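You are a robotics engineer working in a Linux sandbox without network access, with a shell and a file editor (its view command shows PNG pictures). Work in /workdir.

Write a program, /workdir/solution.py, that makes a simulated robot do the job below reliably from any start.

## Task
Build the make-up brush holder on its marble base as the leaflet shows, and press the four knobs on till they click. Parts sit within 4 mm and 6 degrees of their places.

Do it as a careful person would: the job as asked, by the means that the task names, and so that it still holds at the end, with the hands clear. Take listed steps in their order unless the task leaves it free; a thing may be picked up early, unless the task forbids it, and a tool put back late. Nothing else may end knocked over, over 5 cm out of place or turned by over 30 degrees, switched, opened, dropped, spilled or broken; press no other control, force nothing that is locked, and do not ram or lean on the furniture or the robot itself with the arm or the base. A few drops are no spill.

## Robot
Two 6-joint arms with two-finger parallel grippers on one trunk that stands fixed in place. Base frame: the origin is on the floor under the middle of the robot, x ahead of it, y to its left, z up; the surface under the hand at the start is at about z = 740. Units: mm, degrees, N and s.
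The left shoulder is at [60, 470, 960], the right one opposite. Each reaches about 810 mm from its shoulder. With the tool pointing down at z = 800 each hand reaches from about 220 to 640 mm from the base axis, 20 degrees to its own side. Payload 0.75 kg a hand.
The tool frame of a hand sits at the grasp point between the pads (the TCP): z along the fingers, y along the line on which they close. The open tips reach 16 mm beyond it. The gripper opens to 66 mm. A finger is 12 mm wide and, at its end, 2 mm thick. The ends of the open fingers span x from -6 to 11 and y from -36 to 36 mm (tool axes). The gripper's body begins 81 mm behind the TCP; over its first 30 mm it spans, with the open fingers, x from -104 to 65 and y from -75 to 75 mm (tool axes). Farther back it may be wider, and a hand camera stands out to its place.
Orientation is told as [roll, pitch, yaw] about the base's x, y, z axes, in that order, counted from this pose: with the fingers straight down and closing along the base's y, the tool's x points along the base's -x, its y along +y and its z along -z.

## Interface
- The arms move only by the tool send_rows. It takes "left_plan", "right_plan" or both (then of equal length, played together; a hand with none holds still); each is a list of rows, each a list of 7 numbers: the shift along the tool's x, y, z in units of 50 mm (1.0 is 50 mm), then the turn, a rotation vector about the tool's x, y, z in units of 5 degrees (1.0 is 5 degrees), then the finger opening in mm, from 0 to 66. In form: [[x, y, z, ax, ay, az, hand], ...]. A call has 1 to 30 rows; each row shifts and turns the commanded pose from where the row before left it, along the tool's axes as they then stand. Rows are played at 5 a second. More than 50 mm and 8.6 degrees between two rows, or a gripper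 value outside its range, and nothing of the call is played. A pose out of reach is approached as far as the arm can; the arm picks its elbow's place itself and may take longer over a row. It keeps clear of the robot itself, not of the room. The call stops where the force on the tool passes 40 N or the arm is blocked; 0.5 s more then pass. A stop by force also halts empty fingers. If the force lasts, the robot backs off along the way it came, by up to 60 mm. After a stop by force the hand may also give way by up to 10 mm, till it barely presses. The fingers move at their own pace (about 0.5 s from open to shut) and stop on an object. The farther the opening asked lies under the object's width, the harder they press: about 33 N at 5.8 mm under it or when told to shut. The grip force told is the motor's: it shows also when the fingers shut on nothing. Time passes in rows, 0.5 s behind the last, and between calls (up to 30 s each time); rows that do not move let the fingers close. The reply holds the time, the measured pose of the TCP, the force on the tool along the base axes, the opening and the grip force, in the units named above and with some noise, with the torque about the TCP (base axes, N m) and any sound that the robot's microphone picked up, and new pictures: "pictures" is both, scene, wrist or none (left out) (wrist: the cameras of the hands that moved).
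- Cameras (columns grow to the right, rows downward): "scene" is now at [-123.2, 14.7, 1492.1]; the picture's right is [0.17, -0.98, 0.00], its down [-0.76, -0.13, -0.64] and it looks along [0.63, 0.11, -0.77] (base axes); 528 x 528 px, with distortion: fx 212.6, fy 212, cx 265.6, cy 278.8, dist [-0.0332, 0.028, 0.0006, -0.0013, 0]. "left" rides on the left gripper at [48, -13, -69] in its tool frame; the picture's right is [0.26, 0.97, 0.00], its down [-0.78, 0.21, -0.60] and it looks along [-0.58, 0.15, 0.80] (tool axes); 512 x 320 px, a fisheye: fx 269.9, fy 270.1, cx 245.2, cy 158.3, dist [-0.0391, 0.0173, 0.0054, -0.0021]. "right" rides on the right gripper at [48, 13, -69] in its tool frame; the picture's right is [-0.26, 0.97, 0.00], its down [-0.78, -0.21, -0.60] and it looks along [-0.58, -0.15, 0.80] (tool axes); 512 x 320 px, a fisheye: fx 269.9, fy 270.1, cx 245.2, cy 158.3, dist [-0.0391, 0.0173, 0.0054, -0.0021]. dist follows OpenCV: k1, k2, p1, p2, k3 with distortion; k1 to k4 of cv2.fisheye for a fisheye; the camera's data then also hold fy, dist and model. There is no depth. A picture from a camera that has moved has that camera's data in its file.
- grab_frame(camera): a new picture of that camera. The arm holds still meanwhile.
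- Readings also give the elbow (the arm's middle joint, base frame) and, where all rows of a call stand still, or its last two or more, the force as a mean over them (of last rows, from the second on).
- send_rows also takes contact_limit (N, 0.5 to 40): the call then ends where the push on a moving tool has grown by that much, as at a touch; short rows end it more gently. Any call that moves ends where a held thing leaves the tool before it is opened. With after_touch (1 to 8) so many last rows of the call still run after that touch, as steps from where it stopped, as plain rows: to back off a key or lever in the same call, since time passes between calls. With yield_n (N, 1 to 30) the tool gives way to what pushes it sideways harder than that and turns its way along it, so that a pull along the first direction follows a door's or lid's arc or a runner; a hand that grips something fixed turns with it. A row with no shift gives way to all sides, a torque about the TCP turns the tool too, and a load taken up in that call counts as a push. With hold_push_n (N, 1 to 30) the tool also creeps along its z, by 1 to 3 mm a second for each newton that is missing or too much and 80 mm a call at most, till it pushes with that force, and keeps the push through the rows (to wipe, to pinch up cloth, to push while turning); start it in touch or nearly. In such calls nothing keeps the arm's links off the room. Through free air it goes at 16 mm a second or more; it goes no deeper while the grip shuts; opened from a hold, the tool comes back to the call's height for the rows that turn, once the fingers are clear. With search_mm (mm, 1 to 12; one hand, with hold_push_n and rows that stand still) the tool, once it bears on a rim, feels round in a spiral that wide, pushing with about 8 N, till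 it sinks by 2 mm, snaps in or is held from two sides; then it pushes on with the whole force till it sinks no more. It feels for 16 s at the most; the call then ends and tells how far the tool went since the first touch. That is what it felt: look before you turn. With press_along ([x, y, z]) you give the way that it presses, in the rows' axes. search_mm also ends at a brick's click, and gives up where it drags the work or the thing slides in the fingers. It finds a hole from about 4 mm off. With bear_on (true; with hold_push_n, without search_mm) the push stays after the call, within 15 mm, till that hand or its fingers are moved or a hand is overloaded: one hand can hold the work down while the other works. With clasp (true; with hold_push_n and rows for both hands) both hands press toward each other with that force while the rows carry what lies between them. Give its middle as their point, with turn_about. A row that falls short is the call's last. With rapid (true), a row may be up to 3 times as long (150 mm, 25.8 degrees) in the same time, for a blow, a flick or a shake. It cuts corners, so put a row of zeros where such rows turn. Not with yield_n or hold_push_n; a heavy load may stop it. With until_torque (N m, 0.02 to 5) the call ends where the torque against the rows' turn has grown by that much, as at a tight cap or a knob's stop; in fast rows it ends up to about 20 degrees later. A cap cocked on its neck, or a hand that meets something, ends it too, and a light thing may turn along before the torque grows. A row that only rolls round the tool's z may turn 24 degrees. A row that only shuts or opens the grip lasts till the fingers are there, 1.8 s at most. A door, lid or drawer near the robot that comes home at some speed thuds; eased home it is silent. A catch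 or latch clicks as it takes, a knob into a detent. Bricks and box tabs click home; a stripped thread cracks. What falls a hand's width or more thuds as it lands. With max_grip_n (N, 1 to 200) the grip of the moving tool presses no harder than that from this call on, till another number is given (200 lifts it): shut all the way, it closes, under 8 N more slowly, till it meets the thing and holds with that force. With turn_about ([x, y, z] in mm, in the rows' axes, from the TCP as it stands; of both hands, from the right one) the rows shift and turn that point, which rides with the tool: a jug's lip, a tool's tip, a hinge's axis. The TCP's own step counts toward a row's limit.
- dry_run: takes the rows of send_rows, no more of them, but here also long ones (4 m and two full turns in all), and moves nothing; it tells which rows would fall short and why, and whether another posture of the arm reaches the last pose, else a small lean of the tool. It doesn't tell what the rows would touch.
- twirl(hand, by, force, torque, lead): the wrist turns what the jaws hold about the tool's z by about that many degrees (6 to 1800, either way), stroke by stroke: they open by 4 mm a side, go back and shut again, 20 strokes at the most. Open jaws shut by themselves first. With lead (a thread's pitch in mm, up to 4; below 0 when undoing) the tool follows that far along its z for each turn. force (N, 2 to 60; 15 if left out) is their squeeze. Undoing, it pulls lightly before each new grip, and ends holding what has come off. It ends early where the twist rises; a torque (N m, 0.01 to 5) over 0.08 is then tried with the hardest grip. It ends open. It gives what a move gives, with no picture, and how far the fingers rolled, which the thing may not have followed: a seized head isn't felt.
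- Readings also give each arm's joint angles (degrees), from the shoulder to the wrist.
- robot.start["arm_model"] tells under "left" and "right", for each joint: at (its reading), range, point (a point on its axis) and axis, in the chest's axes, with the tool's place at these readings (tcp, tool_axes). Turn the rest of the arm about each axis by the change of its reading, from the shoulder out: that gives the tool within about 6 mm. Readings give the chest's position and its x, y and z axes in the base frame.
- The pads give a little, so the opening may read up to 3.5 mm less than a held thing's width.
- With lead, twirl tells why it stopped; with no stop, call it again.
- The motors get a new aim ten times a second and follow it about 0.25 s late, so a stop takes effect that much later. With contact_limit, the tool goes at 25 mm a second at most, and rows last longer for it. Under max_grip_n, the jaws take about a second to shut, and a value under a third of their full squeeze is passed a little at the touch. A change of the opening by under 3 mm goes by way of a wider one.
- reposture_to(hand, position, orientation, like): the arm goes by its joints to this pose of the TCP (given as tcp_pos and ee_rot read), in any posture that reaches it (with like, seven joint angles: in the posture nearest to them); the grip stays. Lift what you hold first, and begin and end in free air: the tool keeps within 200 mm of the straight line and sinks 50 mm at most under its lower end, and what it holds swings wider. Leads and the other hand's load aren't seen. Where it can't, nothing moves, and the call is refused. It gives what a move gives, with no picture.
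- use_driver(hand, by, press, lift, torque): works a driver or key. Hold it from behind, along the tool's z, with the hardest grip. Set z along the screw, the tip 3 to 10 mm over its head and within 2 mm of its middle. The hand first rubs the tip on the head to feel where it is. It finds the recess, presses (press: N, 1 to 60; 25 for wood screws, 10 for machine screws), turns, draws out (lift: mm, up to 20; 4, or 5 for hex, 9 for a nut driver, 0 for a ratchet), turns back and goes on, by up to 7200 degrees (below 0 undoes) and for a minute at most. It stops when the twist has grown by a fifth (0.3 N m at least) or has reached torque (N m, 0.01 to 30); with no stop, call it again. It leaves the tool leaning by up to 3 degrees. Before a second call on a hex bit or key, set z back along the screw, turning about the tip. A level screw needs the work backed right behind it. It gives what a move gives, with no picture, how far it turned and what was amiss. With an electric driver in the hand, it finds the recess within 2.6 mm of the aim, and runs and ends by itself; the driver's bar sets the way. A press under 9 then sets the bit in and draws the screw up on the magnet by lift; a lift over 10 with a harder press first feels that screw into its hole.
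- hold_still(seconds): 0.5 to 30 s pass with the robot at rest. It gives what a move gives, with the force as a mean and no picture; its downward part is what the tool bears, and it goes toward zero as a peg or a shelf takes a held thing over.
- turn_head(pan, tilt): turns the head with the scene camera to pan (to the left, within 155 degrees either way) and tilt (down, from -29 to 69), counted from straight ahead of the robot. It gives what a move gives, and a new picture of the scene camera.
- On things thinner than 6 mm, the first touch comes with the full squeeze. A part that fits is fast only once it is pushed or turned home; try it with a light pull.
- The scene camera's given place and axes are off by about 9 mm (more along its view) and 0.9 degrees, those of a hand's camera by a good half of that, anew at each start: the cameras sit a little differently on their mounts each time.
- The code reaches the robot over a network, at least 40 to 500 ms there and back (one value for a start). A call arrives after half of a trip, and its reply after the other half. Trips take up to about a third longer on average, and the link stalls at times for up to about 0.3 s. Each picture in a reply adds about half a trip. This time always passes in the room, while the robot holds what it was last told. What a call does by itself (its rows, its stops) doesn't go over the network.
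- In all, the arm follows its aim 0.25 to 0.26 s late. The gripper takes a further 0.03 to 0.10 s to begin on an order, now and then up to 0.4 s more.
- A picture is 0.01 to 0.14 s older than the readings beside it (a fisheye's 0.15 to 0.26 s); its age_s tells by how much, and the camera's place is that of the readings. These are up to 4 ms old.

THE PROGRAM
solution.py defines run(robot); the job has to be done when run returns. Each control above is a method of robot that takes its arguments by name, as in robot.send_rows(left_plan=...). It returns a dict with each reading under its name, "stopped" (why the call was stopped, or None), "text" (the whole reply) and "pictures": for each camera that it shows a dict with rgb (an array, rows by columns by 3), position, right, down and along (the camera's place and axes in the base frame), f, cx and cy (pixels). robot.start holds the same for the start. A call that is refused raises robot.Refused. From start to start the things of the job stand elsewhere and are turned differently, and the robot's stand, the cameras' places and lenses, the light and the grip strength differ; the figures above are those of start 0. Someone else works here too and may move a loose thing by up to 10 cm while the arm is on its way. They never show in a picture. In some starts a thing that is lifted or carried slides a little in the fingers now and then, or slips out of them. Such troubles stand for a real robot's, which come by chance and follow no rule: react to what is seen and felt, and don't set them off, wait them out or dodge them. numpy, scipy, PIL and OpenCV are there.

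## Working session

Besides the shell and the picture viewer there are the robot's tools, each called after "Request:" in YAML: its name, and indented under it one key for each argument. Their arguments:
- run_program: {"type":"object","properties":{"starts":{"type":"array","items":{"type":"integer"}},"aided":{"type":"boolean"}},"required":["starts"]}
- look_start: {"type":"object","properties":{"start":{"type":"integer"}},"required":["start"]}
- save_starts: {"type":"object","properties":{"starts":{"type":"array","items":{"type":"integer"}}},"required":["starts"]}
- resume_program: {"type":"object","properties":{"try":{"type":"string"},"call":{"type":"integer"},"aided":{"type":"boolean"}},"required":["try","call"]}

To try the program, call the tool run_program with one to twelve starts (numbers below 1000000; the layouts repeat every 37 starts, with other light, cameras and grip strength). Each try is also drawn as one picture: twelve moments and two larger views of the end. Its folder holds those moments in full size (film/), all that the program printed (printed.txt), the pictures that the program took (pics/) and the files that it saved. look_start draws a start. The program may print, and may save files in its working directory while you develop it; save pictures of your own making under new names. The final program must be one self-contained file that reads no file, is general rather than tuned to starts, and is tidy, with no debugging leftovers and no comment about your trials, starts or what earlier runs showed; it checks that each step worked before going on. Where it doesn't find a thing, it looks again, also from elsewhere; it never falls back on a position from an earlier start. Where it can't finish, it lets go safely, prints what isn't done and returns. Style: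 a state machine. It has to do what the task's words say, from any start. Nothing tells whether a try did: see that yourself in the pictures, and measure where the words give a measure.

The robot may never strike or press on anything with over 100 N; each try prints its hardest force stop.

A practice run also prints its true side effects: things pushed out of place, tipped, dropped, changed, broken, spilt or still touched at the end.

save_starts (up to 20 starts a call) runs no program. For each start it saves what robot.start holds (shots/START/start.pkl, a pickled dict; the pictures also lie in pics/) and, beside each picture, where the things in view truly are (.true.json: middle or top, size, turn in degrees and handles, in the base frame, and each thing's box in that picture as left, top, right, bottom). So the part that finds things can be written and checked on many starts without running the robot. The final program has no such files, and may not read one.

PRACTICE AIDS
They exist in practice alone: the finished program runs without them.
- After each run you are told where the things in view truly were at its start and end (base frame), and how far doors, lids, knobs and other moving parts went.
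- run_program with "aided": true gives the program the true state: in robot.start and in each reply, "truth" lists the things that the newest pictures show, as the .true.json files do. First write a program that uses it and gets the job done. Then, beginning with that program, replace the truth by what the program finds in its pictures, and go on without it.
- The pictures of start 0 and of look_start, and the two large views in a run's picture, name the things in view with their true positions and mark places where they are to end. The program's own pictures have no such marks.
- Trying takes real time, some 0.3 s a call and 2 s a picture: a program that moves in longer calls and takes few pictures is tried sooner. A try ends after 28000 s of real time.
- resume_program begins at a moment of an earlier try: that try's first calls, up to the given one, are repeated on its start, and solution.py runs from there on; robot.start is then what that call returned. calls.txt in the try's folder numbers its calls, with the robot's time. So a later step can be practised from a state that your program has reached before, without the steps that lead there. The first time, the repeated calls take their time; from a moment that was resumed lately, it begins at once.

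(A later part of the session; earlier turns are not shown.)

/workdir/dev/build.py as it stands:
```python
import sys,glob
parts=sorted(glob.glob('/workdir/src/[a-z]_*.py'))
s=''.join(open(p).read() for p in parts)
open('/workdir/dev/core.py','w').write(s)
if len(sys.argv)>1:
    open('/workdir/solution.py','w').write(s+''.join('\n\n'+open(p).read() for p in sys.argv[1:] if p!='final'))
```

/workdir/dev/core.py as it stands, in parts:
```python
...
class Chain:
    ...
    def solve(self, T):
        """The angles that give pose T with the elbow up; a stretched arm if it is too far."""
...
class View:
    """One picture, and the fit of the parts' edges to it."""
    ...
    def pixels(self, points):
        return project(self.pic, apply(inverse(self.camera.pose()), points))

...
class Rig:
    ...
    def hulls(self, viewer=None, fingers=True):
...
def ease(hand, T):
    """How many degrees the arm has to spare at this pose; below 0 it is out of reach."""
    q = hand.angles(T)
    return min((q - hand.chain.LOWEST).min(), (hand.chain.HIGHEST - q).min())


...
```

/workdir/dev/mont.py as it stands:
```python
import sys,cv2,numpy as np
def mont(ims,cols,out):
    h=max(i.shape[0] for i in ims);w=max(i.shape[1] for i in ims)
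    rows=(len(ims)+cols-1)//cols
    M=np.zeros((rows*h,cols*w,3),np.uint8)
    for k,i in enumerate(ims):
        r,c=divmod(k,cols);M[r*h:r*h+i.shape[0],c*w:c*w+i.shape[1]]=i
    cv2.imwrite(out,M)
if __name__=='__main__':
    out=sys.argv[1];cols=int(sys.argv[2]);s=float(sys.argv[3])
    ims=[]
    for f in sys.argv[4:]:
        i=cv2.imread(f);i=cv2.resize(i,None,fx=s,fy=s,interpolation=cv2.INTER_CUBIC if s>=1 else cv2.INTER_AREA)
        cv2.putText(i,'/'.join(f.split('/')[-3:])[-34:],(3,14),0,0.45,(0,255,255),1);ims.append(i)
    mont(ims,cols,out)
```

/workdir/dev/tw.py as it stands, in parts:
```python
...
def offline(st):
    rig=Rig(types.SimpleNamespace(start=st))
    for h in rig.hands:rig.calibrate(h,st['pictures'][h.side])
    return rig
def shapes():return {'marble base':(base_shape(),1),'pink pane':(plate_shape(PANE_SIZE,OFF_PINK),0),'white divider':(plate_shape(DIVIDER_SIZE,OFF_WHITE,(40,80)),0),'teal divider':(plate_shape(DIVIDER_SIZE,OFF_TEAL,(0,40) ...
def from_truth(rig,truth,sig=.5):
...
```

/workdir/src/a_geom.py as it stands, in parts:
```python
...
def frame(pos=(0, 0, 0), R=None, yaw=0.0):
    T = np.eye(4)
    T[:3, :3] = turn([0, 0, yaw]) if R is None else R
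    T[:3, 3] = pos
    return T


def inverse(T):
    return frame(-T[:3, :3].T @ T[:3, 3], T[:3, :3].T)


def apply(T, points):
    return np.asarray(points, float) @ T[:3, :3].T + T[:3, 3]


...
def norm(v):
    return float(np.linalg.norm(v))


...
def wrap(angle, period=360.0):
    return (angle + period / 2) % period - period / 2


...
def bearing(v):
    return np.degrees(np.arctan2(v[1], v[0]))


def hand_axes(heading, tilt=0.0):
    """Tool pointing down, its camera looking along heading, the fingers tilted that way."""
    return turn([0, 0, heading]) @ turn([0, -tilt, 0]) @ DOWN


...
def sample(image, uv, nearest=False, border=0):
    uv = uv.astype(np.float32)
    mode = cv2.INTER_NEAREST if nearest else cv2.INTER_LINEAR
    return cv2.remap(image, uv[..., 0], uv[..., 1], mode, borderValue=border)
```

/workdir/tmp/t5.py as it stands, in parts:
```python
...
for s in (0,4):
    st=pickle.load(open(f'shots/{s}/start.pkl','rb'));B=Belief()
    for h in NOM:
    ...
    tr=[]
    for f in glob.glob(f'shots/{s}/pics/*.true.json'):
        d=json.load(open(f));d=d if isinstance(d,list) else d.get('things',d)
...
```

```bash
cd /workdir; ls runs/015_start315 | head -20; cat runs/015_start315/log.txt | tail -50; echo; cat runs/015_start19/log.txt | tail -60
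```

```text
calls.txt
ck_0064.pkl
film
film.png
log.pkl
log.txt
pics
printed.txt
solution.py
v000.jpg
v001.jpg
v002.jpg
v003.jpg
v004.jpg
v005.jpg
v006.jpg
v007.jpg
v008.jpg
v009.jpg
v010.jpg
   see 25 l marbl ok 1.2 0.88/36; pink  ok 0.5 0.48/9; post ok 1.3 0.55/2 0.50/6;
[105 152s] look [ 0.   0.  87.5 -0.1 -2.6 -0.4] [0.42 0.26 0.36] [ 44.3   0.4 -11.    0.4  -0.3  -0.4] [-43.9   0.3 -11.   -0.    0.  -90.7]
[108 155s] hover [ 0.4 -0.5 87.2 -0.1 -3.1 -0.4]
[109 159s] trace [ 1.3 -0.1 82.5 -0.  -3.  -0.5]
[110 163s] trace [-0.4 -0.1 77.3  0.1 -0.1 -0.8]
[111 165s] press [-0.1  1.  59.4  0.3  0.1 -0. ]
[112 167s] press [ 0.1 -0.1 -0.4  0.2  0.1 -0. ]
   see 26 r marbl ok 1.7 0.89/47; pink  FAIL -1.0 0.00/0; post ok 1.2 0.40/6 0.74/19;
   see 27 l marbl ok 1.1 0.88/36; pink  FAIL -1.0 0.00/0; post ok 2.2 0.00/0 0.60/19;
[114 169s] look [ 0.2 -0.5 -0.5  0.1  0.2 -0. ] [1.99 0.37 1.14] [ 44.3   0.4 -11.    0.9  -0.4  -0.4] [-44.1   0.2 -10.9  -0.2   0.3 -90.5]
RES pink pane 3 OK 0
[115 174s] press [  1.2  -2.3 105.8   0.2   0.1  -0.2]
   see 28 r marbl ok 1.2 0.89/50; pink  ok 0.9 0.75/11; post ok 0.9 0.67/15 0.72/22;
   see 29 l marbl ok 1.2 0.87/37; pink  ok 1.6 0.44/9; post ok 1.2 0.38/3 0.52/5;
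[117 176s] look [  1.8  -2.4 106.6   0.1  -0.1  -0.2] [0.47 0.29 0.37] [ 44.3   0.4 -11.1   0.9  -0.9  -0.3] [-44.1   0.2 -10.9  -0.2   0.2 -90.5]
[120 178s] hover [  0.3  -0.9 103.   -0.2  -0.1  -1.1]
[121 180s] hover [ 0.4  0.  88.6  0.1 -2.9 -0.8]
   see 30 r marbl ok 0.3 0.89/50; pink  ok 0.5 0.68/10; post ok 0.8 0.64/13 0.69/22;
   see 31 l marbl ok 0.7 0.88/36; pink  ok 0.4 0.48/9; post ok 1.0 0.56/2 0.50/5;
[123 181s] look [ 0.2  0.2 88.   0.  -2.8 -0.8] [0.42 0.26 0.36] [ 44.3   0.4 -11.    0.9  -1.   -0.3] [-44.1   0.3 -10.9  -0.2   0.4 -90.7]
[128 186s] hover [ 1.1 -0.9 88.1 -0.1 -3.1 -0.4]
[129 187s] press [ 0.5 -0.9 82.4 -0.3 -3.1 -0.6]
[130 190s] press [-2.2 -0.7 76.2  0.1 -0.  -1.3]
[131 192s] press [-1.7 -0.8 59.1 -0.2 -0.  -0.2]
[132 195s] press [-1.4 -3.5  6.4 -0.5 -0.2 -0.4]
   see 32 r marbl ok 0.8 0.87/46; pink  ok 2.7 0.40/3; post ok 3.7 0.35/5 0.61/21;
   see 33 l marbl ok 1.3 0.82/37; pink  FAIL 1.5 0.23/3; post FAIL 1.2 0.00/0 0.21/18;
[134 196s] look [-1.3 -3.6  8.1 -0.4 -0.7 -0.4] [1.64 0.35 0.69] [ 44.3   0.4 -11.1   1.6  -1.2  -0.2] [-44.    0.2 -10.8  -0.1  -1.6 -90.7]
RES pink pane 0 hang
[135 201s] press [ -2.3  -3.4 107.7  -0.4  -0.6  -0.4]
   see 34 r marbl FAIL 3.7 0.21/50; pink  ok 2.9 0.77/11; post ok 2.0 0.19/15 0.37/23;
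   see 35 l marbl FAIL 3.8 0.19/38; pink  ok 1.5 0.41/10; post FAIL 2.2 0.09/2 0.30/7;
[137 203s] look [ -5.5  -4.2 105.2  -0.6   2.4  -0.8] [0.65 0.48 0.39] [ 44.3   0.5 -11.    1.   -1.8  -0.2] [-44.    0.2 -10.8  -0.3  -1.4 -90.5]
[139 205s] hover [ -1.4   0.7 104.   -0.   -0.2  -2. ]
[141 207s] hover [-1.5  0.4 87.8 -0.  -3.  -2.2]
   see 36 r marbl FAIL 4.4 0.22/50; pink  ok 0.6 0.71/10; post FAIL 3.2 0.21/12 0.10/23;
   see 37 l marbl FAIL 4.5 0.21/35; pink  ok 0.3 0.47/10; post FAIL 0.9 0.18/3 0.22/4;
[143 209s] look [-1.6  0.5 87.8 -0.1 -3.1 -2.3] [0.73 0.56 0.43] [ 44.3   0.5 -11.    1.   -1.8  -0.1] [-44.    0.2 -10.8  -0.3  -1.4 -90.5]
[144 210s] hover [-1.6  0.5 87.8 -0.1 -3.1 -2.3]
[145 213s] trace [-1.8  0.2 80.3 -0.2 -3.  -2.4]
[146 216s] press [-3.2  0.7 76.7 -0.  -0.3 -2.2]
[147 218s] press [ 0.  -0.8 59.2 -0.1  0.1 -0. ]
[148 221s] press [ 0.8 -0.7  0.2 -0.2 -0.2 -0.3]
   see 38 r marbl FAIL 4.1 0.25/47; pink  ok 0.9 0.56/3; post FAIL 2.3 0.10/4 0.11/21;
   see 39 l marbl FAIL 3.3 0.17/33; pink  FAIL -1.0 0.00/2; post FAIL 0.4 0.00/0 0.12/17;
[150 222s] look [ 0.7 -0.7  0.9 -0.2 -0.  -0.3] [1.92 0.73 0.88] [ 44.3   0.5 -11.    1.   -1.8  -0.1] [-44.    0.2 -10.8  -0.3  -1.4 -90.5]
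RES pink pane 1 OK 0
   see 40 r marbl FAIL 4.1 0.19/47; pink  FAIL 1.1 0.16/5;
   see 41 l marbl FAIL 2.9 0.07/35; pink  FAIL 0.4 0.12/9;
LEFT pink pane [ 1.2 -0.1  1.1 -0.  -0.1 -0.3]

[253 419s] press [ 2.2 -6.2 44.7  0.3  0.  -0.1]
   see 58 r marbl ok 0.3 0.64/40; teal  ok 0.6 0.80/9; white FAIL 1.3 0.23/9;
   see 59 l marbl ok 0.9 0.57/20; teal  ok 0.9 0.61/10; white FAIL 0.7 0.10/8;
[255 420s] look [ 1.7 -6.2 44.5  0.2  0.   0. ] [0.48 0.23 0.54] [ -0.6  -8.5   2.3  -3.8   0.7 -90.8]
[256 425s] trace [ 1.3 -7.6 36.3 -0.2  0.  -0. ]
[257 427s] press [ 0.1 -0.5 12.8  0.2 -0.1 -0. ]
[258 430s] trace [ 1.3 -3.2 10.1 -0.8 -0.2 -0.2]
[259 431s] press [ 0.5  0.1 11.2 -0.  -0.2 -0.1]
[260 435s] trace [ 2.  -3.4 10.3 -0.8 -0.6  0. ]
[261 436s] press [-0.  -0.9 11.8 -0.1  0.  -0.1]
[262 439s] trace [ 0.2 -3.  10.2 -0.8 -0.5 -0.1]
[263 440s] press [ 1.1 -1.8 13.3 -0.3 -0.3 -0.3]
RES teal divider 0 miss3
[264 444s] press [ 1.4 -2.4 89.9 -0.2 -0.3 -0.1]
   see 60 r marbl ok 0.3 0.63/40; teal  ok 0.8 0.81/11; white FAIL 1.7 0.13/8;
   see 61 l marbl ok 0.9 0.66/32; teal  ok 0.7 0.68/10; white FAIL 1.1 0.16/17;
[266 445s] look [ 1.4 -3.6 91.8 -0.4  0.1 -0.6] [0.51 0.26 0.46] [ -0.6  -8.5   2.3  -3.8   0.7 -90.8]
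[269 448s] hover [ 6.5 -5.9 83.7 -0.1 -0.1  0.1]
[270 450s] press [ 5.6 -4.7 76.6 -0.1  0.  -0. ]
[271 452s] press [ 5.8 -6.4 43.6 -0.2  0.1 -0.1]
[272 455s] trace [-2.6 -4.6 35.9  0.3  0.3  0. ]
[273 457s] press [-0.5  2.2 11.3  0.1  0.1  0.1]
[274 461s] trace [ 1.8 -1.9 10.2 -0.6 -0.1 -0.4]
[275 462s] press [ 1.7  0.9 10.3 -0.  -0.1 -0.2]
[276 465s] trace [ 2.6 -1.6 10.2 -0.7 -0.6 -0.1]
[277 466s] press [ 1.4  2.1 10.8  0.1 -0.1 -0.1]
[278 469s] trace [ 2.6 -1.1 10.2 -1.  -0.5  0.1]
[279 470s] press [ 0.8  1.2 10.6 -0.1 -0.  -0.3]
RES teal divider 1 miss3
[280 474s] press [ 1.6  3.3 87.8  0.  -0.1 -0.6]
   see 62 r marbl ok 0.2 0.64/40; teal  ok 0.7 0.80/11; white FAIL 0.4 0.05/7;
   see 63 l marbl ok 0.4 0.65/28; teal  ok 0.7 0.63/9; white FAIL 2.4 0.16/17;
[282 476s] look [ 1.3  3.2 88.5 -0.1  0.5 -0.5] [0.52 0.26 0.47] [ -0.6  -8.5   2.3  -3.8   0.7 -90.8]
[285 478s] hover [ 3.6 -6.1 82.9 -0.1  0.1 -0. ]
[286 482s] trace [ 2.9 -7.7 75.1 -0.2 -0.2  0.1]
[287 484s] press [ 2.3 -6.3 43.1  0.3 -0.2 -0. ]
   see 64 r marbl ok 0.3 0.65/39; teal  ok 0.5 0.82/8; white FAIL 1.2 0.24/9;
   see 65 l marbl ok 0.9 0.55/20; teal  ok 0.8 0.60/10; white FAIL 0.7 0.12/9;
[289 486s] look [ 2.  -6.  42.6  0.4 -0.2  0. ] [0.49 0.22 0.53] [ -0.6  -8.5   2.3  -3.8   0.7 -90.8]
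[290 491s] trace [ 0.7 -7.  35.6  0.  -0.  -0.1]
[291 493s] press [-1.8  1.3 10.9  0.1 -0.1 -0.3]
[292 496s] trace [ 0.3 -3.1 10.1 -0.6 -0.1 -0.3]
[293 497s] press [-0.2  0.1 11.1  0.2 -0.2  0.2]
[294 500s] trace [ 0.6 -3.7 10.2 -0.9 -0.5 -0. ]
[295 501s] press [-0.5 -1.1 11.7 -0.2 -0.  -0.1]
[296 504s] trace [ 1.8 -3.3 10.1 -1.  -0.8  0.1]
[297 506s] press [ 0.1  0.2 12.3 -0.  -0.4 -0.1]
RES teal divider 2 miss3
[298 509s] press [ 0.3  0.8 89.4  0.1 -1.   0.2]
   see 66 r marbl ok 0.3 0.64/40; teal  ok 0.8 0.83/10; white FAIL 0.5 0.05/7;
   see 67 l marbl ok 0.2 0.65/28; teal  ok 0.4 0.63/10; white FAIL 2.0 0.18/17;
[300 511s] look [-0.6  0.8 90.3 -0.1 -0.2  0.3] [0.53 0.27 0.52] [ -0.6  -8.5   2.3  -3.8   0.7 -90.8]
Traceback (most recent call last):
  File "solution.py", line 1392, in run
    f=fetch(rig,base,TEAL,N('teal divider'),[w.seat@frame(yaw=a) for a in(90,270)],[w],[[0,0,80],[0,0,40],[0,0,10]]);drill(f,teal_try,vs);leave(f)
                                                                                                                     ~~~~~^^^^^^^^^^^^^^^
  File "solution.py", line 1383, in drill
    raise Trouble('drill')
<run_path>.Trouble: drill
```

View /workdir/start0/pics/000_scene.png

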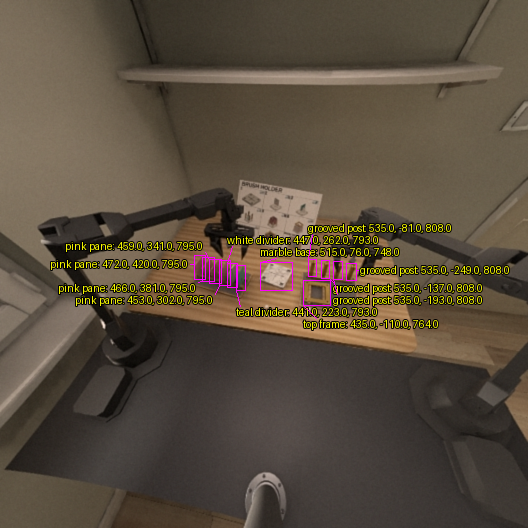

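```bash
cd /workdir; head -70 runs/015_start19/log.txt | cut -c1-170; python dev/mont.py tmp/a.png 2 0.9 runs/015_start19/v004.jpg runs/015_start19/v005.jpg runs/015_start19/v006.jpg runs/015_start19/v007.jpg
```

```text
variant 1
   see 0 r marbl ok 2.5 0.93/66;
PLAN white divider 16.48160673104426 0.0
   see 1 l marbl ok 1.7 0.91/66;
   see 2 l white ok 1.2 0.60/22;
   see 3 l white ok 0.7 0.55/22;
picked 2.0
   see 4 r marbl ok 1.0 0.89/43; white ok 2.7 0.49/10;
   see 5 l marbl ok 1.1 0.87/31; white FAIL 1.4 0.17/9;
[26 37s] look [ 3.  -1.1 16.9 -1.7 -2.4 -0.4] [1.24 0.54 0.77]
width 2.0
[29 40s] hover [ 2.8 -1.1 12.9 -8.1 -4.   0.2]
[30 41s] press [ 3.2 -0.2 10.3 -7.8 -4.4  0.2]
[31 42s] press [ 3.1 -0.   9.2 -7.8 -4.3  0.2]
[33 50s] press [ 0.2  0.8  7.3  0.2 -0.5  0.1]
[34 52s] press [ 2.1  1.7  5.3  0.4 -0.5  0.1]
   see 6 r marbl ok 1.6 0.87/45; white ok 1.5 0.39/6;
   see 7 l marbl ok 0.9 0.86/29; white FAIL 1.0 0.08/7;
[36 53s] look [ 4.1  1.6  6.7  0.3 -2.2 -0. ] [1.36 0.59 0.89]
RES white divider 1 hang 5.2 8.2
[37 54s] press [ 5.1  1.4 16.   0.1 -2.2 -0. ]
   see 8 r marbl ok 0.5 0.89/43; white ok 2.4 0.43/10;
   see 9 l marbl ok 0.6 0.89/31; white FAIL 2.8 0.11/9;
[39 56s] look [ 7.4  0.4 16.  -0.6 -3.  -0.4] [1.22 0.51 0.77]
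[40 56s] hover [ 3.4  0.2 14.4 -0.1 -4.  -0.2]
[41 60s] trace [ 3.2 -0.7  9.9 -0.1 -4.1 -0.1]
RES white divider 2 miss 7.1
[42 61s] press [ 3.6 -1.5 16.3 -0.1 -4.2 -0. ]
   see 10 r marbl ok 1.0 0.88/45; white ok 1.1 0.44/10;
   see 11 l marbl ok 0.5 0.88/29; white FAIL 1.1 0.16/9;
[44 63s] look [ 3.8 -1.7 18.1 -0.3 -3.8 -0.3] [1.28 0.49 0.75]
[45 64s] hover [ 2.7 -0.6 14.4 -8.  -4.2 -0.2]
[46 68s] trace [ 3.3 -0.4  8.5 -7.8 -4.2  0.3]
[47 74s] press [ 0.1  0.9  7.5  0.4 -0.5  0.5]
[48 76s] press [ 2.   1.2  5.9  0.4 -0.6  0.4]
   see 12 r marbl ok 0.5 0.88/45; white ok 1.7 0.34/7;
   see 13 l marbl ok 0.5 0.84/28; white FAIL 0.4 0.05/7;
[50 78s] look [ 4.7  1.3  7.1  0.4 -2.7  0.3] [1.33 0.53 0.87]
RES white divider 3 hang 5.3 8.9
[51 79s] press [ 3.4  0.3 18.2  0.3 -2.7  0.3]
   see 14 r marbl ok 0.2 0.89/44; white ok 1.9 0.39/10;
   see 15 l marbl ok 0.5 0.89/30; white FAIL 2.0 0.11/9;
[53 81s] look [ 5.7 -0.1 18.   0.1 -4.7  0.3] [1.22 0.54 0.76]
[58 85s] hover [ 2.6 -0.1 13.   0.1 -4.1  0. ]
[59 86s] press [ 2.7 -0.2  6.6 -0.  -4.   0. ]
[60 90s] press [ 0.4  0.7  7.   0.3 -0.4  0.1]
[61 91s] press [ 0.3  1.2  3.7  0.3 -0.2 -0. ]
   see 16 r marbl ok 0.6 0.89/46; white ok 2.6 0.32/6;
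   see 17 l marbl ok 0.9 0.83/27; white FAIL 1.3 0.04/4;
[63 93s] look [ 4.4  1.2  6.2  0.4 -3.  -0.2] [1.4  0.59 0.92]
RES white divider 0 hang 4.2 8.2
[64 94s] press [ 3.6  0.5 16.4  0.3 -3.   0. ]
   see 18 r marbl ok 0.2 0.90/44; white ok 1.7 0.40/10;
   see 19 l marbl ok 1.2 0.84/29; white FAIL 1.5 0.12/7;
[66 96s] look [ 4.6 -0.3 15.9 -0.2 -3.  -0.3] [1.31 0.54 0.84]
[67 97s] hover [ 3.5 -0.6 13.8 -7.8 -4.   0.2]
[68 98s] press [ 3.1 -1.5 10.8 -7.9 -4.1 -0.2]
[69 100s] press [ 2.8  0.4  6.9 -8.  -4.  -0.1]
[71 107s] press [-0.5  1.2  6.1  0.2 -0.6  0.3]
[72 109s] press [ 1.7  1.7  4.2  0.2 -0.6  0.3]
   see 20 r marbl ok 0.6 0.88/45; white FAIL 0.6 0.23/6;
   see 21 l marbl ok 0.5 0.83/28; white FAIL 1.3 0.13/4;
[74 111s] look [ 1.9  1.6  4.1  0.2 -0.6  0.2] [2.34 0.62 1.36]
RES white divider 1 hang 3.6 4.5
[75 112s] press [ 0.9  0.6 14.5  0.2 -0.6  0.3]
   see 22 r marbl ok 0.4 0.89/43; white ok 1.4 0.46/11;
   see 23 l marbl ok 0.9 0.83/29; white FAIL 3.0 0.29/6;
[77 114s] look [ 1.1  1.2 13.3  0.3  0.1  0.3] [1.38 0.58 0.99]
[80 116s] hover [ 3.   0.4 12.9 -0.  -4.2  0.1]
[81 120s] trace [ 3.3 -1.   7.3 -0.  -4.1  0.2]
```

View /workdir/tmp/a.png

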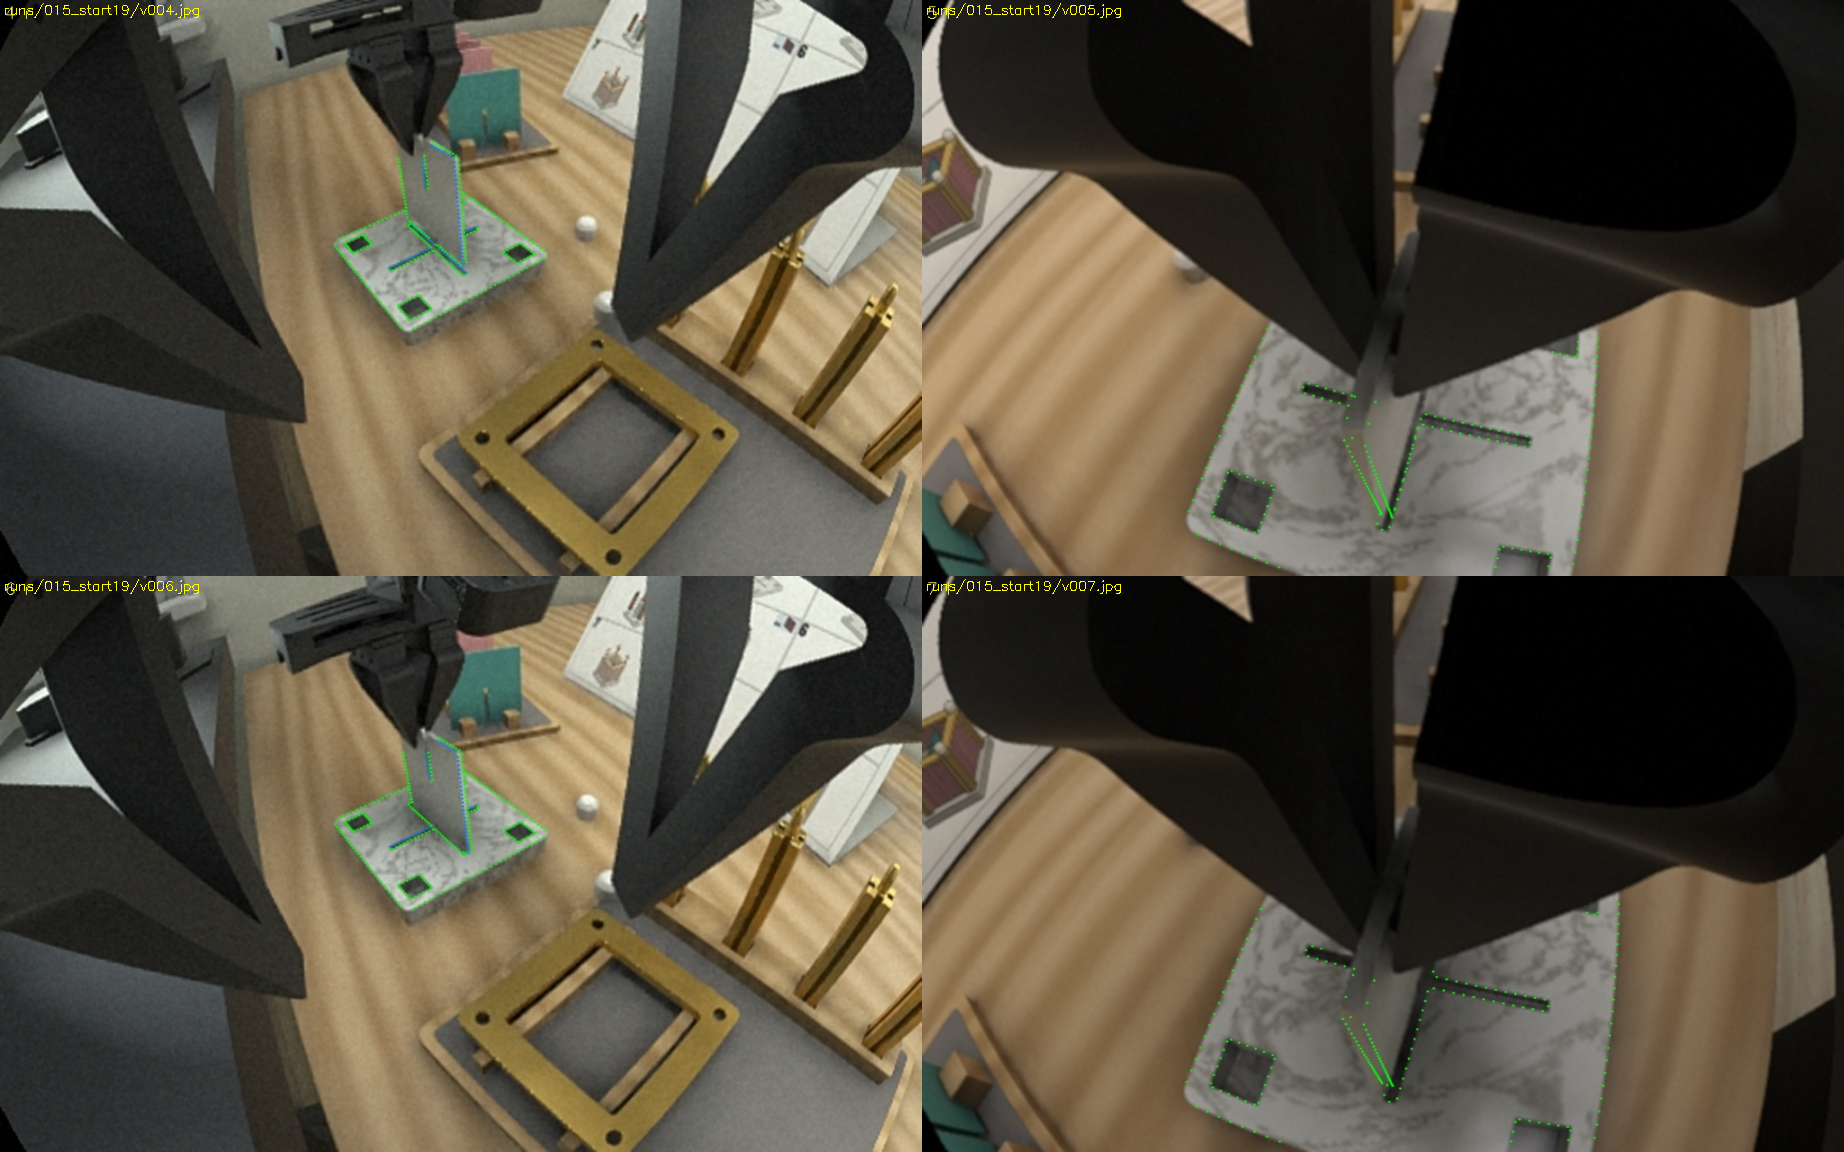

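```bash
cd /workdir; python dev/mont.py tmp/a.png 3 0.62 runs/015_start315/v030.jpg runs/015_start315/v032.jpg runs/015_start315/v034.jpg runs/015_start315/v031.jpg runs/015_start315/v033.jpg runs/015_start315/v035.jpg runs/015_start315/v038.jpg runs/015_start315/v040.jpg runs/015_start315/v041.jpg; python - <<'E'
import pickle,numpy as np
L=pickle.load(open('runs/015_start315/log.pkl','rb'))
for l in L[108:126]:
    r=l['reply'];print(l['name'],r['t'],r['left_tcp_pos'],r['left_ft_force'],r['left_width'],r.get('heard'),len(l['args'].get('left_plan',[])))
E
```

```text
send_rows 181.4 [292.7, 104.5, 923.2] [1.6, -2.1, 3.7] 1.9 None 1
send_rows 182.4 [293.3, 103.3, 922.1] [2.8, -3.2, 2.2] 1.9 None 1
send_rows 183.2 [293.0, 104.6, 922.0] [6.6, -10.4, -1.8] 1.9 None 1
send_rows 184.0 [292.6, 104.4, 922.1] [4.7, -7.6, -2.5] 1.9 None 1
send_rows 184.8 [292.1, 104.4, 922.1] [1.5, -1.2, -2.3] 1.9 None 1
send_rows 185.6 [293.3, 103.5, 923.2] [-4.4, 8.1, -2.0] 1.9 None 1
send_rows 187.2 [292.7, 103.8, 917.5] [1.0, -2.4, 4.3] 1.9 None 5
send_rows 190.2 [294.3, 103.9, 912.3] [-6.7, 9.0, -1.4] 1.9 None 12
send_rows 192.0 [294.8, 104.1, 895.3] [0.6, -1.5, 3.4] 1.9 None 6
send_rows 194.7 [295.5, 102.1, 842.8] [-1.9, -0.8, 17.5] 1.9 None 11
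send_rows 195.5 [295.7, 101.7, 842.2] [-1.6, -0.3, 16.9] 2.3 None 0
send_rows 196.4 [295.5, 101.6, 841.6] [-0.1, -0.8, 16.4] 2.3 None 1
send_rows 201.2 [294.2, 101.4, 940.9] [0.4, -1.3, -6.2] 1.9 None 20
send_rows 202.1 [294.3, 101.3, 941.3] [1.0, -1.1, -5.9] 1.9 None 0
send_rows 203.1 [294.4, 101.2, 941.5] [0.7, -1.1, -5.7] 1.9 None 1
send_rows 204.2 [293.6, 105.0, 939.9] [7.3, -11.1, 0.5] 1.9 None 2
send_rows 205.0 [294.0, 105.8, 939.5] [1.5, -2.0, 1.6] 1.9 None 1
send_rows 206.2 [289.9, 105.1, 923.6] [0.8, -1.3, 4.2] 1.9 None 3
```

View /workdir/tmp/a.png

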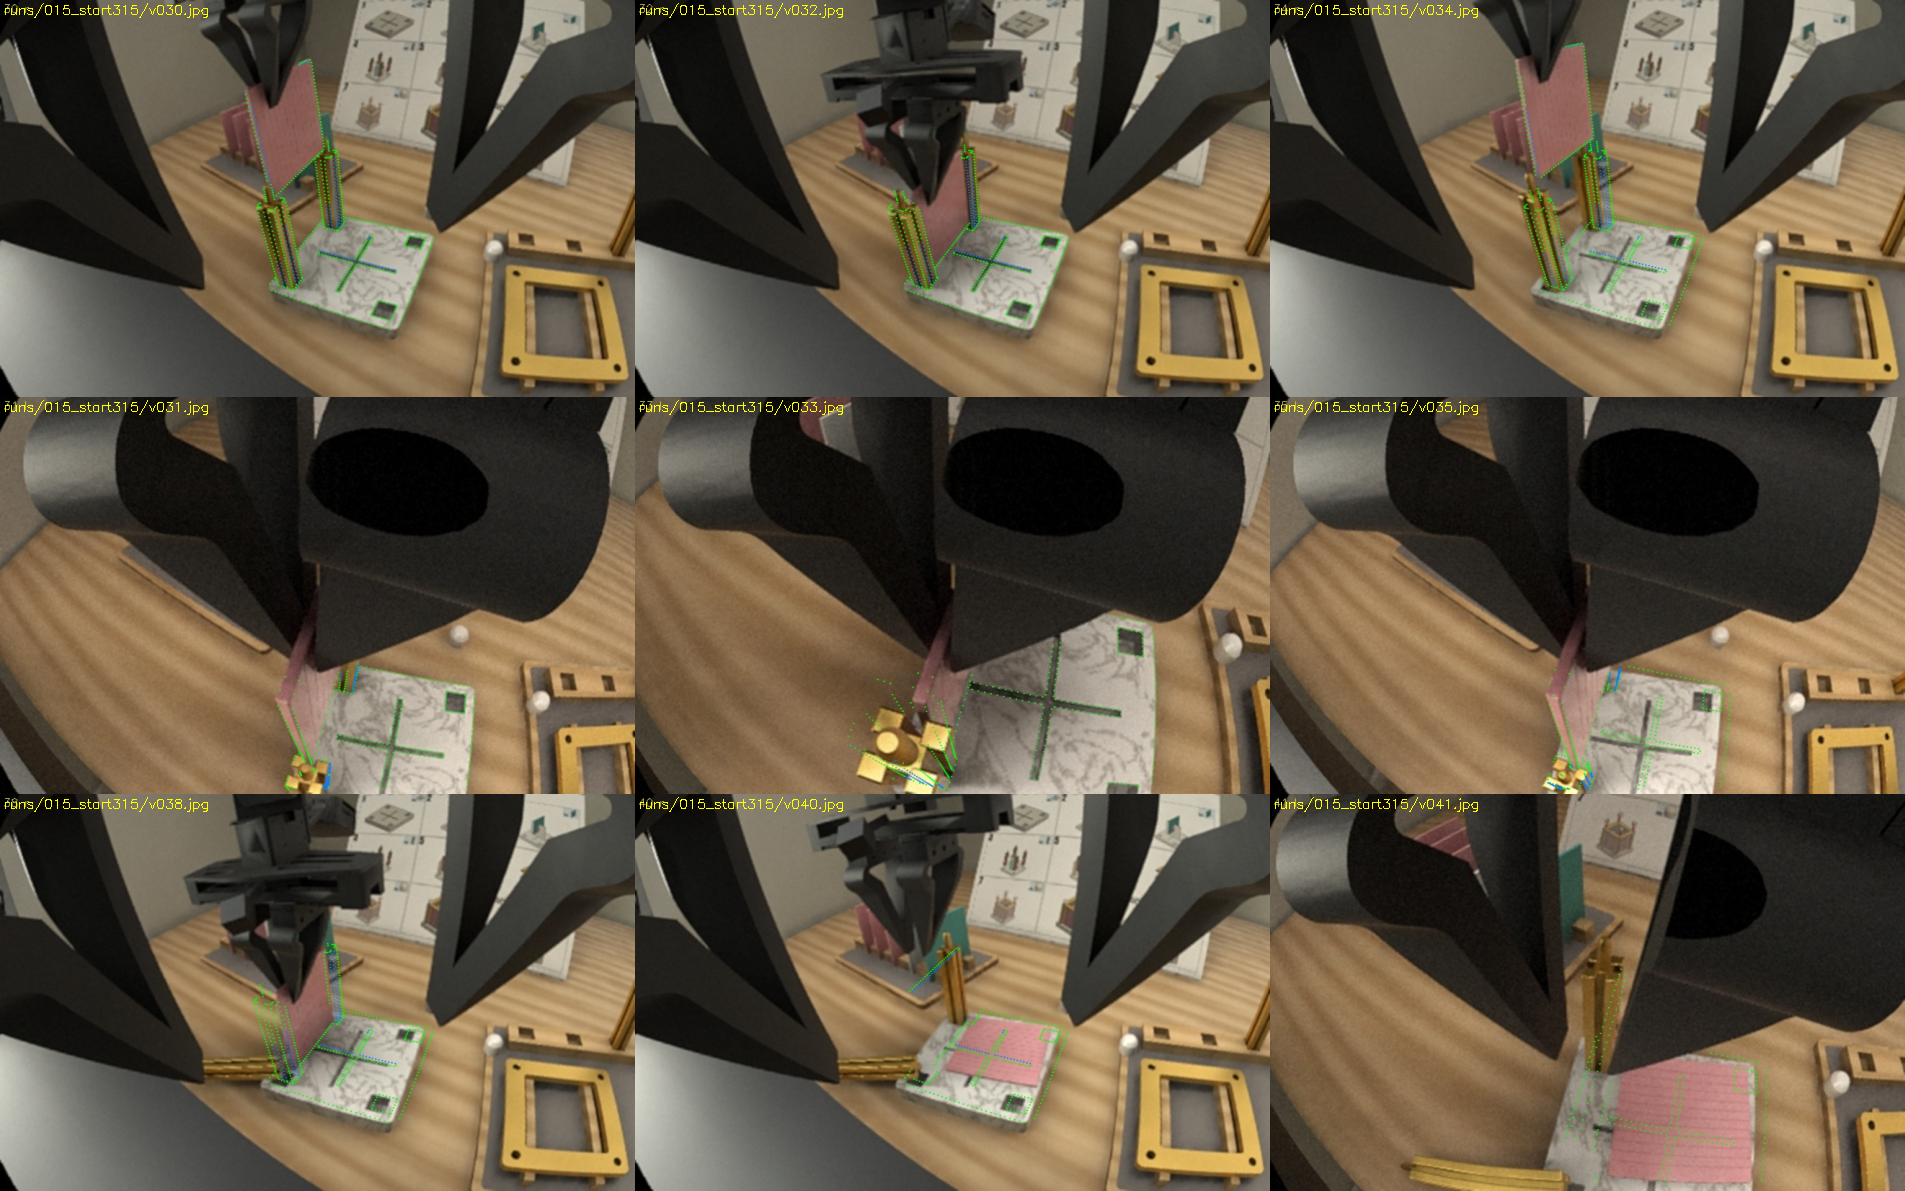

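```bash
cd /workdir; for s in 130 278 389 204; do echo == $s; grep -n "RES\|LEFT\|Trouble" runs/015_start$s/log.txt | cut -c1-80 | awk '{printf "%s | ", $0} END{print ""}' | sed 's/[0-9]*:RES//g; s/ divider//g'; done; awk '/white in/{f=1} f' runs/015_start130/log.txt | grep -v "see " | head -60 | cut -c1-130
```

```text
== 130
 white 0 hang 4.3 5.9 |  white 1 hang 4.4 5.4 |  white 2 miss 7.1 |  white 3 hang 4.0 5.1 |  white 0 hang 3.3 3.5 |  white 1 hang 3.2 3.8 |  white 2 miss 7.9 |  white 3 hang 4.2 5.1 |  white 0 hang 4.0 5.0 |  white 1 hang 3.6 4.7 |  white 2 miss 7.3 |  white 3 hang 3.1 4.0 |  white 0 hang 4.5 5.7 |  white 1 hang 4.0 5.1 | 174:    raise Trouble('drill') | 175:<run_path>.Trouble: drill | 
== 278
 white 2 hang 4.3 5.2 |  white 3 hang 4.1 4.5 |  white 0 hang 4.5 5.6 |  white 1 hang 4.8 5.5 |  white 2 hang 4.7 5.8 |  white 3 hang 4.5 5.8 |  white 0 hang 4.3 5.6 |  white 1 hang 4.7 5.9 |  white 2 hang 4.8 5.8 |  white 3 hang 5.2 6.8 |  white 0 hang 5.5 7.3 |  white 1 hang 5.3 6.7 |  white 2 hang 5.8 7.5 |  white 3 hang 5.9 7.5 | 188:    raise Trouble('drill') | 189:<run_path>.Trouble: drill | 
== 389
 white 3 miss 7.9 |  white 0 miss 8.2 |  white 1 hang 4.4 5.8 |  white 2 hang 4.2 4.0 |  white 3 hang 3.5 4.2 |  white 0 hang 3.5 4.2 |  white 1 hang 3.3 3.9 |  white 2 hang 3.3 4.1 |  white 3 hang 3.3 3.6 |  white 0 hang 4.0 3.9 |  white 1 miss 6.7 |  white 2 miss 7.6 |  white 3 hang 4.3 6.1 |  white 0 hang 3.4 4.4 | 168:    raise Trouble('drill') | 169:<run_path>.Trouble: drill | 
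== 204
 white 0 hang 4.6 4.5 |  white 1 hang 3.9 4.3 |  white 2 hang 3.6 4.2 |  white 3 hang 3.8 3.9 |  white 0 hang 3.7 3.5 |  white 1 hang 3.5 3.6 |  white 2 miss 7.6 |  white 3 hang 4.6 3.9 |  white 0 hang 4.5 4.2 |  white 1 hang 4.3 4.2 |  white 2 hang 3.9 3.8 |  white 3 hang 4.2 3.8 |  white 0 hang 4.6 4.2 |  white 1 hang 4.4 4.1 | 184:    raise Trouble('drill') | 185:<run_path>.Trouble: drill | 
```

```bash
cd /workdir; cat > tmp/t11.py <<'E'
import sys;sys.path[:0]=['dev']
from tw import *
import json,glob
for s in range(20):
    T=[]
    for f in glob.glob(f'shots/{s}/pics/*.true.json'):
        d=json.load(open(f));d=d if isinstance(d,list) else d.get('things',d)
        for t in d:
            if not any(t['name']==u['name'] and norm(np.array(t['centre'])-u['centre'])<10 for u in T):T.append(t)
    N=lambda n:[t for t in T if t['name']==n]
    P=np.array([t['centre'][:2] for t in N('grooved post')]);out=[s]
    if len(P)==4 and N('top frame'):
        P=P[np.argsort(P[:,1])];c=P.mean(0);a=bearing(P[3]-P[0])-90;B=frame([*c,0],yaw=a);fr=N('top frame')[0]
        out+=['row',c.round(),round(a),'fr',apply(inverse(B),[*fr['centre'][:2],0])[:2].round(1),round(wrap(fr['yaw']-a,90),1),[round(wrap(t['yaw']-a,90)) for t in N('grooved post')]]
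    t=N('teal divider')
    if t:
        t=t[0];B=frame([*t['centre'][:2],0],yaw=wrap(t['yaw'],180));out+=['teal',np.round(t['centre'][:2]),round(wrap(t['yaw'],180)),sorted((round(apply(inverse(B),[*u['centre'][:2],0])[1]),round(apply(inverse(B),[*u['centre'][:2],0])[0])) for u in N('white divider')+N('pink pane'))]
    b=N('marble base')[0];out+=['base',np.round(b['centre'][:2]),round(wrap(b['yaw'],90))]
    print(*[str(o).replace(' ','').replace('np.float64','') for o in out])
E
python tmp/t11.py
```

```text
0 row [535.-165.] 0 fr [-100.55.] 0.0 [0,0,0,0] teal [441.223.] -9 [(39,0),(80,-1),(119,-1),(160,0),(199,0)] base [515.76.] -16
1 row [490.-112.] 0 fr [-100.254.6] 0.7 [1,1,1,1] teal [398.262.] 8 [(40,1),(80,1),(120,1),(159,1),(200,2)] base [406.120.] 36
2 row [468.-107.] 4 fr [-100.155.4] 0.2 [0,0,0,0] teal [410.258.] -10 [(40,0),(80,0),(120,0),(159,0),(200,0)] base [420.140.] -2
3 row [535.-165.] 0 fr [-100.55.] 0.0 [0,0,0,0] teal [439.202.] 2 [(40,-1),(80,-1),(120,-1),(160,-1),(200,-1)] base [436.72.] 41
4 row [428.-172.] -1 fr [-99.555.2] 0.0 [0,0,0,0] teal [326.213.] 6 [(40,0),(79,0),(120,1),(160,1),(200,1)] base [401.61.] -23
5 row [535.-115.] 0 fr [-100.55.] 0.0 [0,0,0,0] teal [491.255.] 2 [(40,-1),(80,-1),(120,-1),(160,-1),(200,-2)] base [350.122.] 35
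6 row [435.-165.] 0 fr [-100.55.] 0.0 [0,0,0,0] teal [332.213.] -1 [(40,0),(80,0),(120,0),(160,0),(200,1)] base [395.82.] -21
7 row [435.-165.] 0 fr [-100.55.] 0.0 [0,0,0,0] teal [382.209.] 2 [(40,0),(80,1),(119,0),(159,1),(199,1)] base [480.83.] 10
8 row [532.-156.] -1 fr [-99.555.2] 0.0 [0,0,0,0] teal [476.206.] 4 [(40,0),(80,0),(120,-1),(159,-1),(200,-1)] base [401.81.] -14
9 row [585.-115.] 0 fr [-100.55.] 0.0 [0,0,0,0] teal [524.259.] -7 [(40,1),(80,1),(120,1),(159,2),(200,2)] base [372.122.] -29
10 row [538.-163.] 0 fr [-100.255.6] -0.3 [0,0,0,0] teal [437.214.] 12 [(40,0),(80,1),(119,1),(159,0),(199,0)] base [380.77.] -22
11 row [535.-165.] 0 fr [-100.55.] 0.0 [0,0,0,0] teal [455.212.] 3 [(40,0),(80,0),(120,-1),(160,-1),(200,-1)] base [511.82.] 22
12 row [585.-165.] 0 fr [-100.55.] 0.0 [0,0,0,0] teal [539.219.] 0 [(40,0),(79,-1),(119,-1),(159,-1),(199,-2)] base [486.68.] -8
13 row [535.-165.] 0 fr [-100.55.] 0.0 [0,0,0,0] teal [438.218.] 12 [(40,-1),(80,0),(120,-1),(160,-2),(200,-2)] base [399.74.] -26
14 row [535.-165.] 0 fr [-100.55.] 0.0 [0,0,0,0] teal [520.219.] 10 [(40,0),(79,0),(119,-1),(160,-1),(199,-1)] base [535.90.] 12
15 row [516.-162.] 0 fr [-100.254.6] 0.7 [1,1,1,1] teal [494.213.] 20 [(40,0),(80,0),(120,0),(160,1),(200,0)] base [459.75.] 11
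16 row [508.-67.] 0 fr [-100.254.6] -0.3 [0,0,0,0] teal [450.319.] -10 [(41,0),(80,0),(120,-1),(160,-1),(200,-1)] base [414.182.] -36
17 row [436.-126.] 5 fr [-100.555.3] 0.2 [0,0,0,0] teal [453.265.] 11 [(40,0),(80,-1),(120,0),(160,0),(200,-1)] base [519.119.] 19
18 row [494.-154.] 8 fr [-99.755.] -0.5 [-1,-1,-1,-1] teal [426.219.] -4 [(40,0),(80,0),(120,1),(160,0),(200,0)] base [557.82.] -3
19 row [444.-157.] 15 fr [-100.55.1] 0.2 [0,0,0,0] teal [432.204.] -7 [(40,0),(80,-1),(120,-1),(160,-1),(200,-1)] base [320.65.] 10
```

```bash
cd /workdir; python dev/build.py; cat > tmp/t12.py <<'E'
import sys;sys.path[:0]=['dev']
from tw import *
st=pickle.load(open('shots/0/start.pkl','rb'));rig=offline(st)
X,Y=np.meshgrid(np.arange(800,150,-4.),np.arange(600,-600,-4.),indexing='ij');P=np.dstack([X,Y,X*0+740])
ims=[]
for pos,hd,t in[((350,300,1020),0,0),((350,300,1020),0,15),((400,300,1020),0,-15),((400,100,1020),-30,0),((400,60,1020),-60,0),((400,300,1020),60,0)]:
    h=rig.left;T=frame(pos,hand_axes(hd,t));h.chain.q=h.chain.solve(T);rig.right.chain.q=rig.right.chain.solve(frame((310,-340,1000),hand_axes(25)))
    v=View(st['pictures']['left'],h.camera,[],rig.hulls(h));uv=v.pixels(P);m=sample(1-v.hidden,uv,True,0)
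    im=np.dstack([m*200]*3).astype(np.uint8);im[(X%100==0)|(Y%100==0)]=(0,0,255);im[(Y==0)|(X==500)]=(0,255,0);cv2.putText(im,'%s %d %d e%d'%(pos,hd,t,ease(h,T)),(2,12),0,.4,(0,255,255));ims.append(im)
cv2.imwrite('tmp/a.png',cv2.resize(np.vstack([np.hstack(ims[:3]),np.hstack(ims[3:])]),None,fx=1.5,fy=1.5))
E
python tmp/t12.py
```

```text
(no output)
```

View /workdir/tmp/a.png

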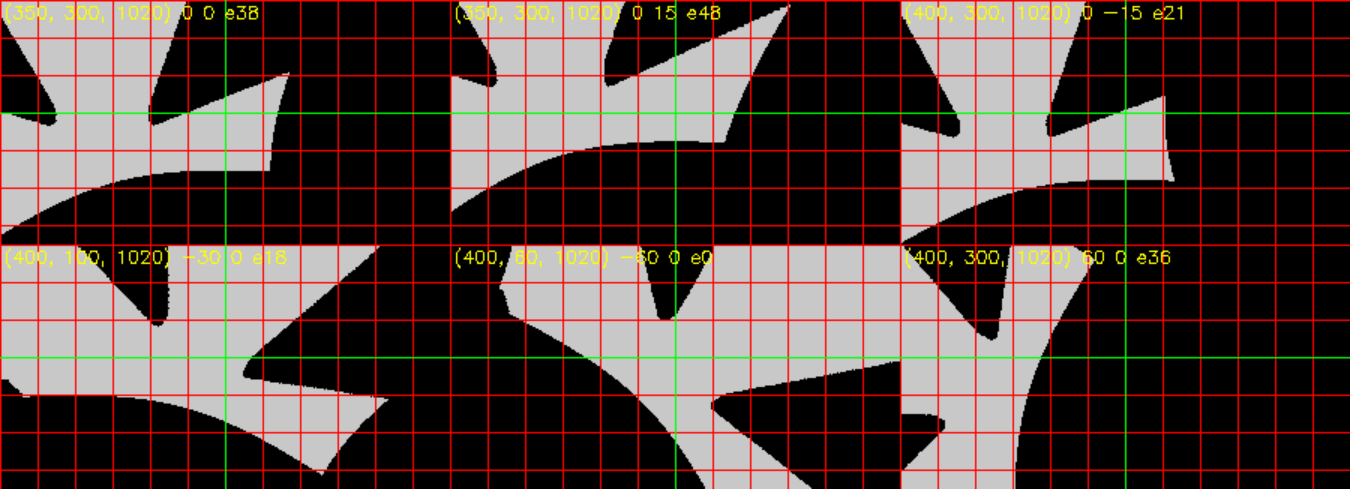

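```bash
cd /workdir; ls runs/015_start19/pics | head -5; cat > tmp/t13.py <<'E'
import sys;sys.path[:0]=['dev']
from tw import *
import json,glob
ims=[]
for s in range(20):
    st=pickle.load(open(f'shots/{s}/start.pkl','rb'))
    for side in('left','right'):
        im=st['pictures'][side]['rgb'][::-1,::-1,::-1].copy();cv2.putText(im,f'{s}{side[0]}',(5,20),0,.7,(0,255,255),2)
        if side=='left':ims.append(cv2.resize(im,None,fx=.75,fy=.75))
cv2.imwrite('tmp/a.png',np.vstack([np.hstack(ims[i:i+5]) for i in range(0,20,5)]))
E
python tmp/t13.py
```

```text
000_left.json
000_left.png
000_right.json
000_right.png
000_scene.json
```

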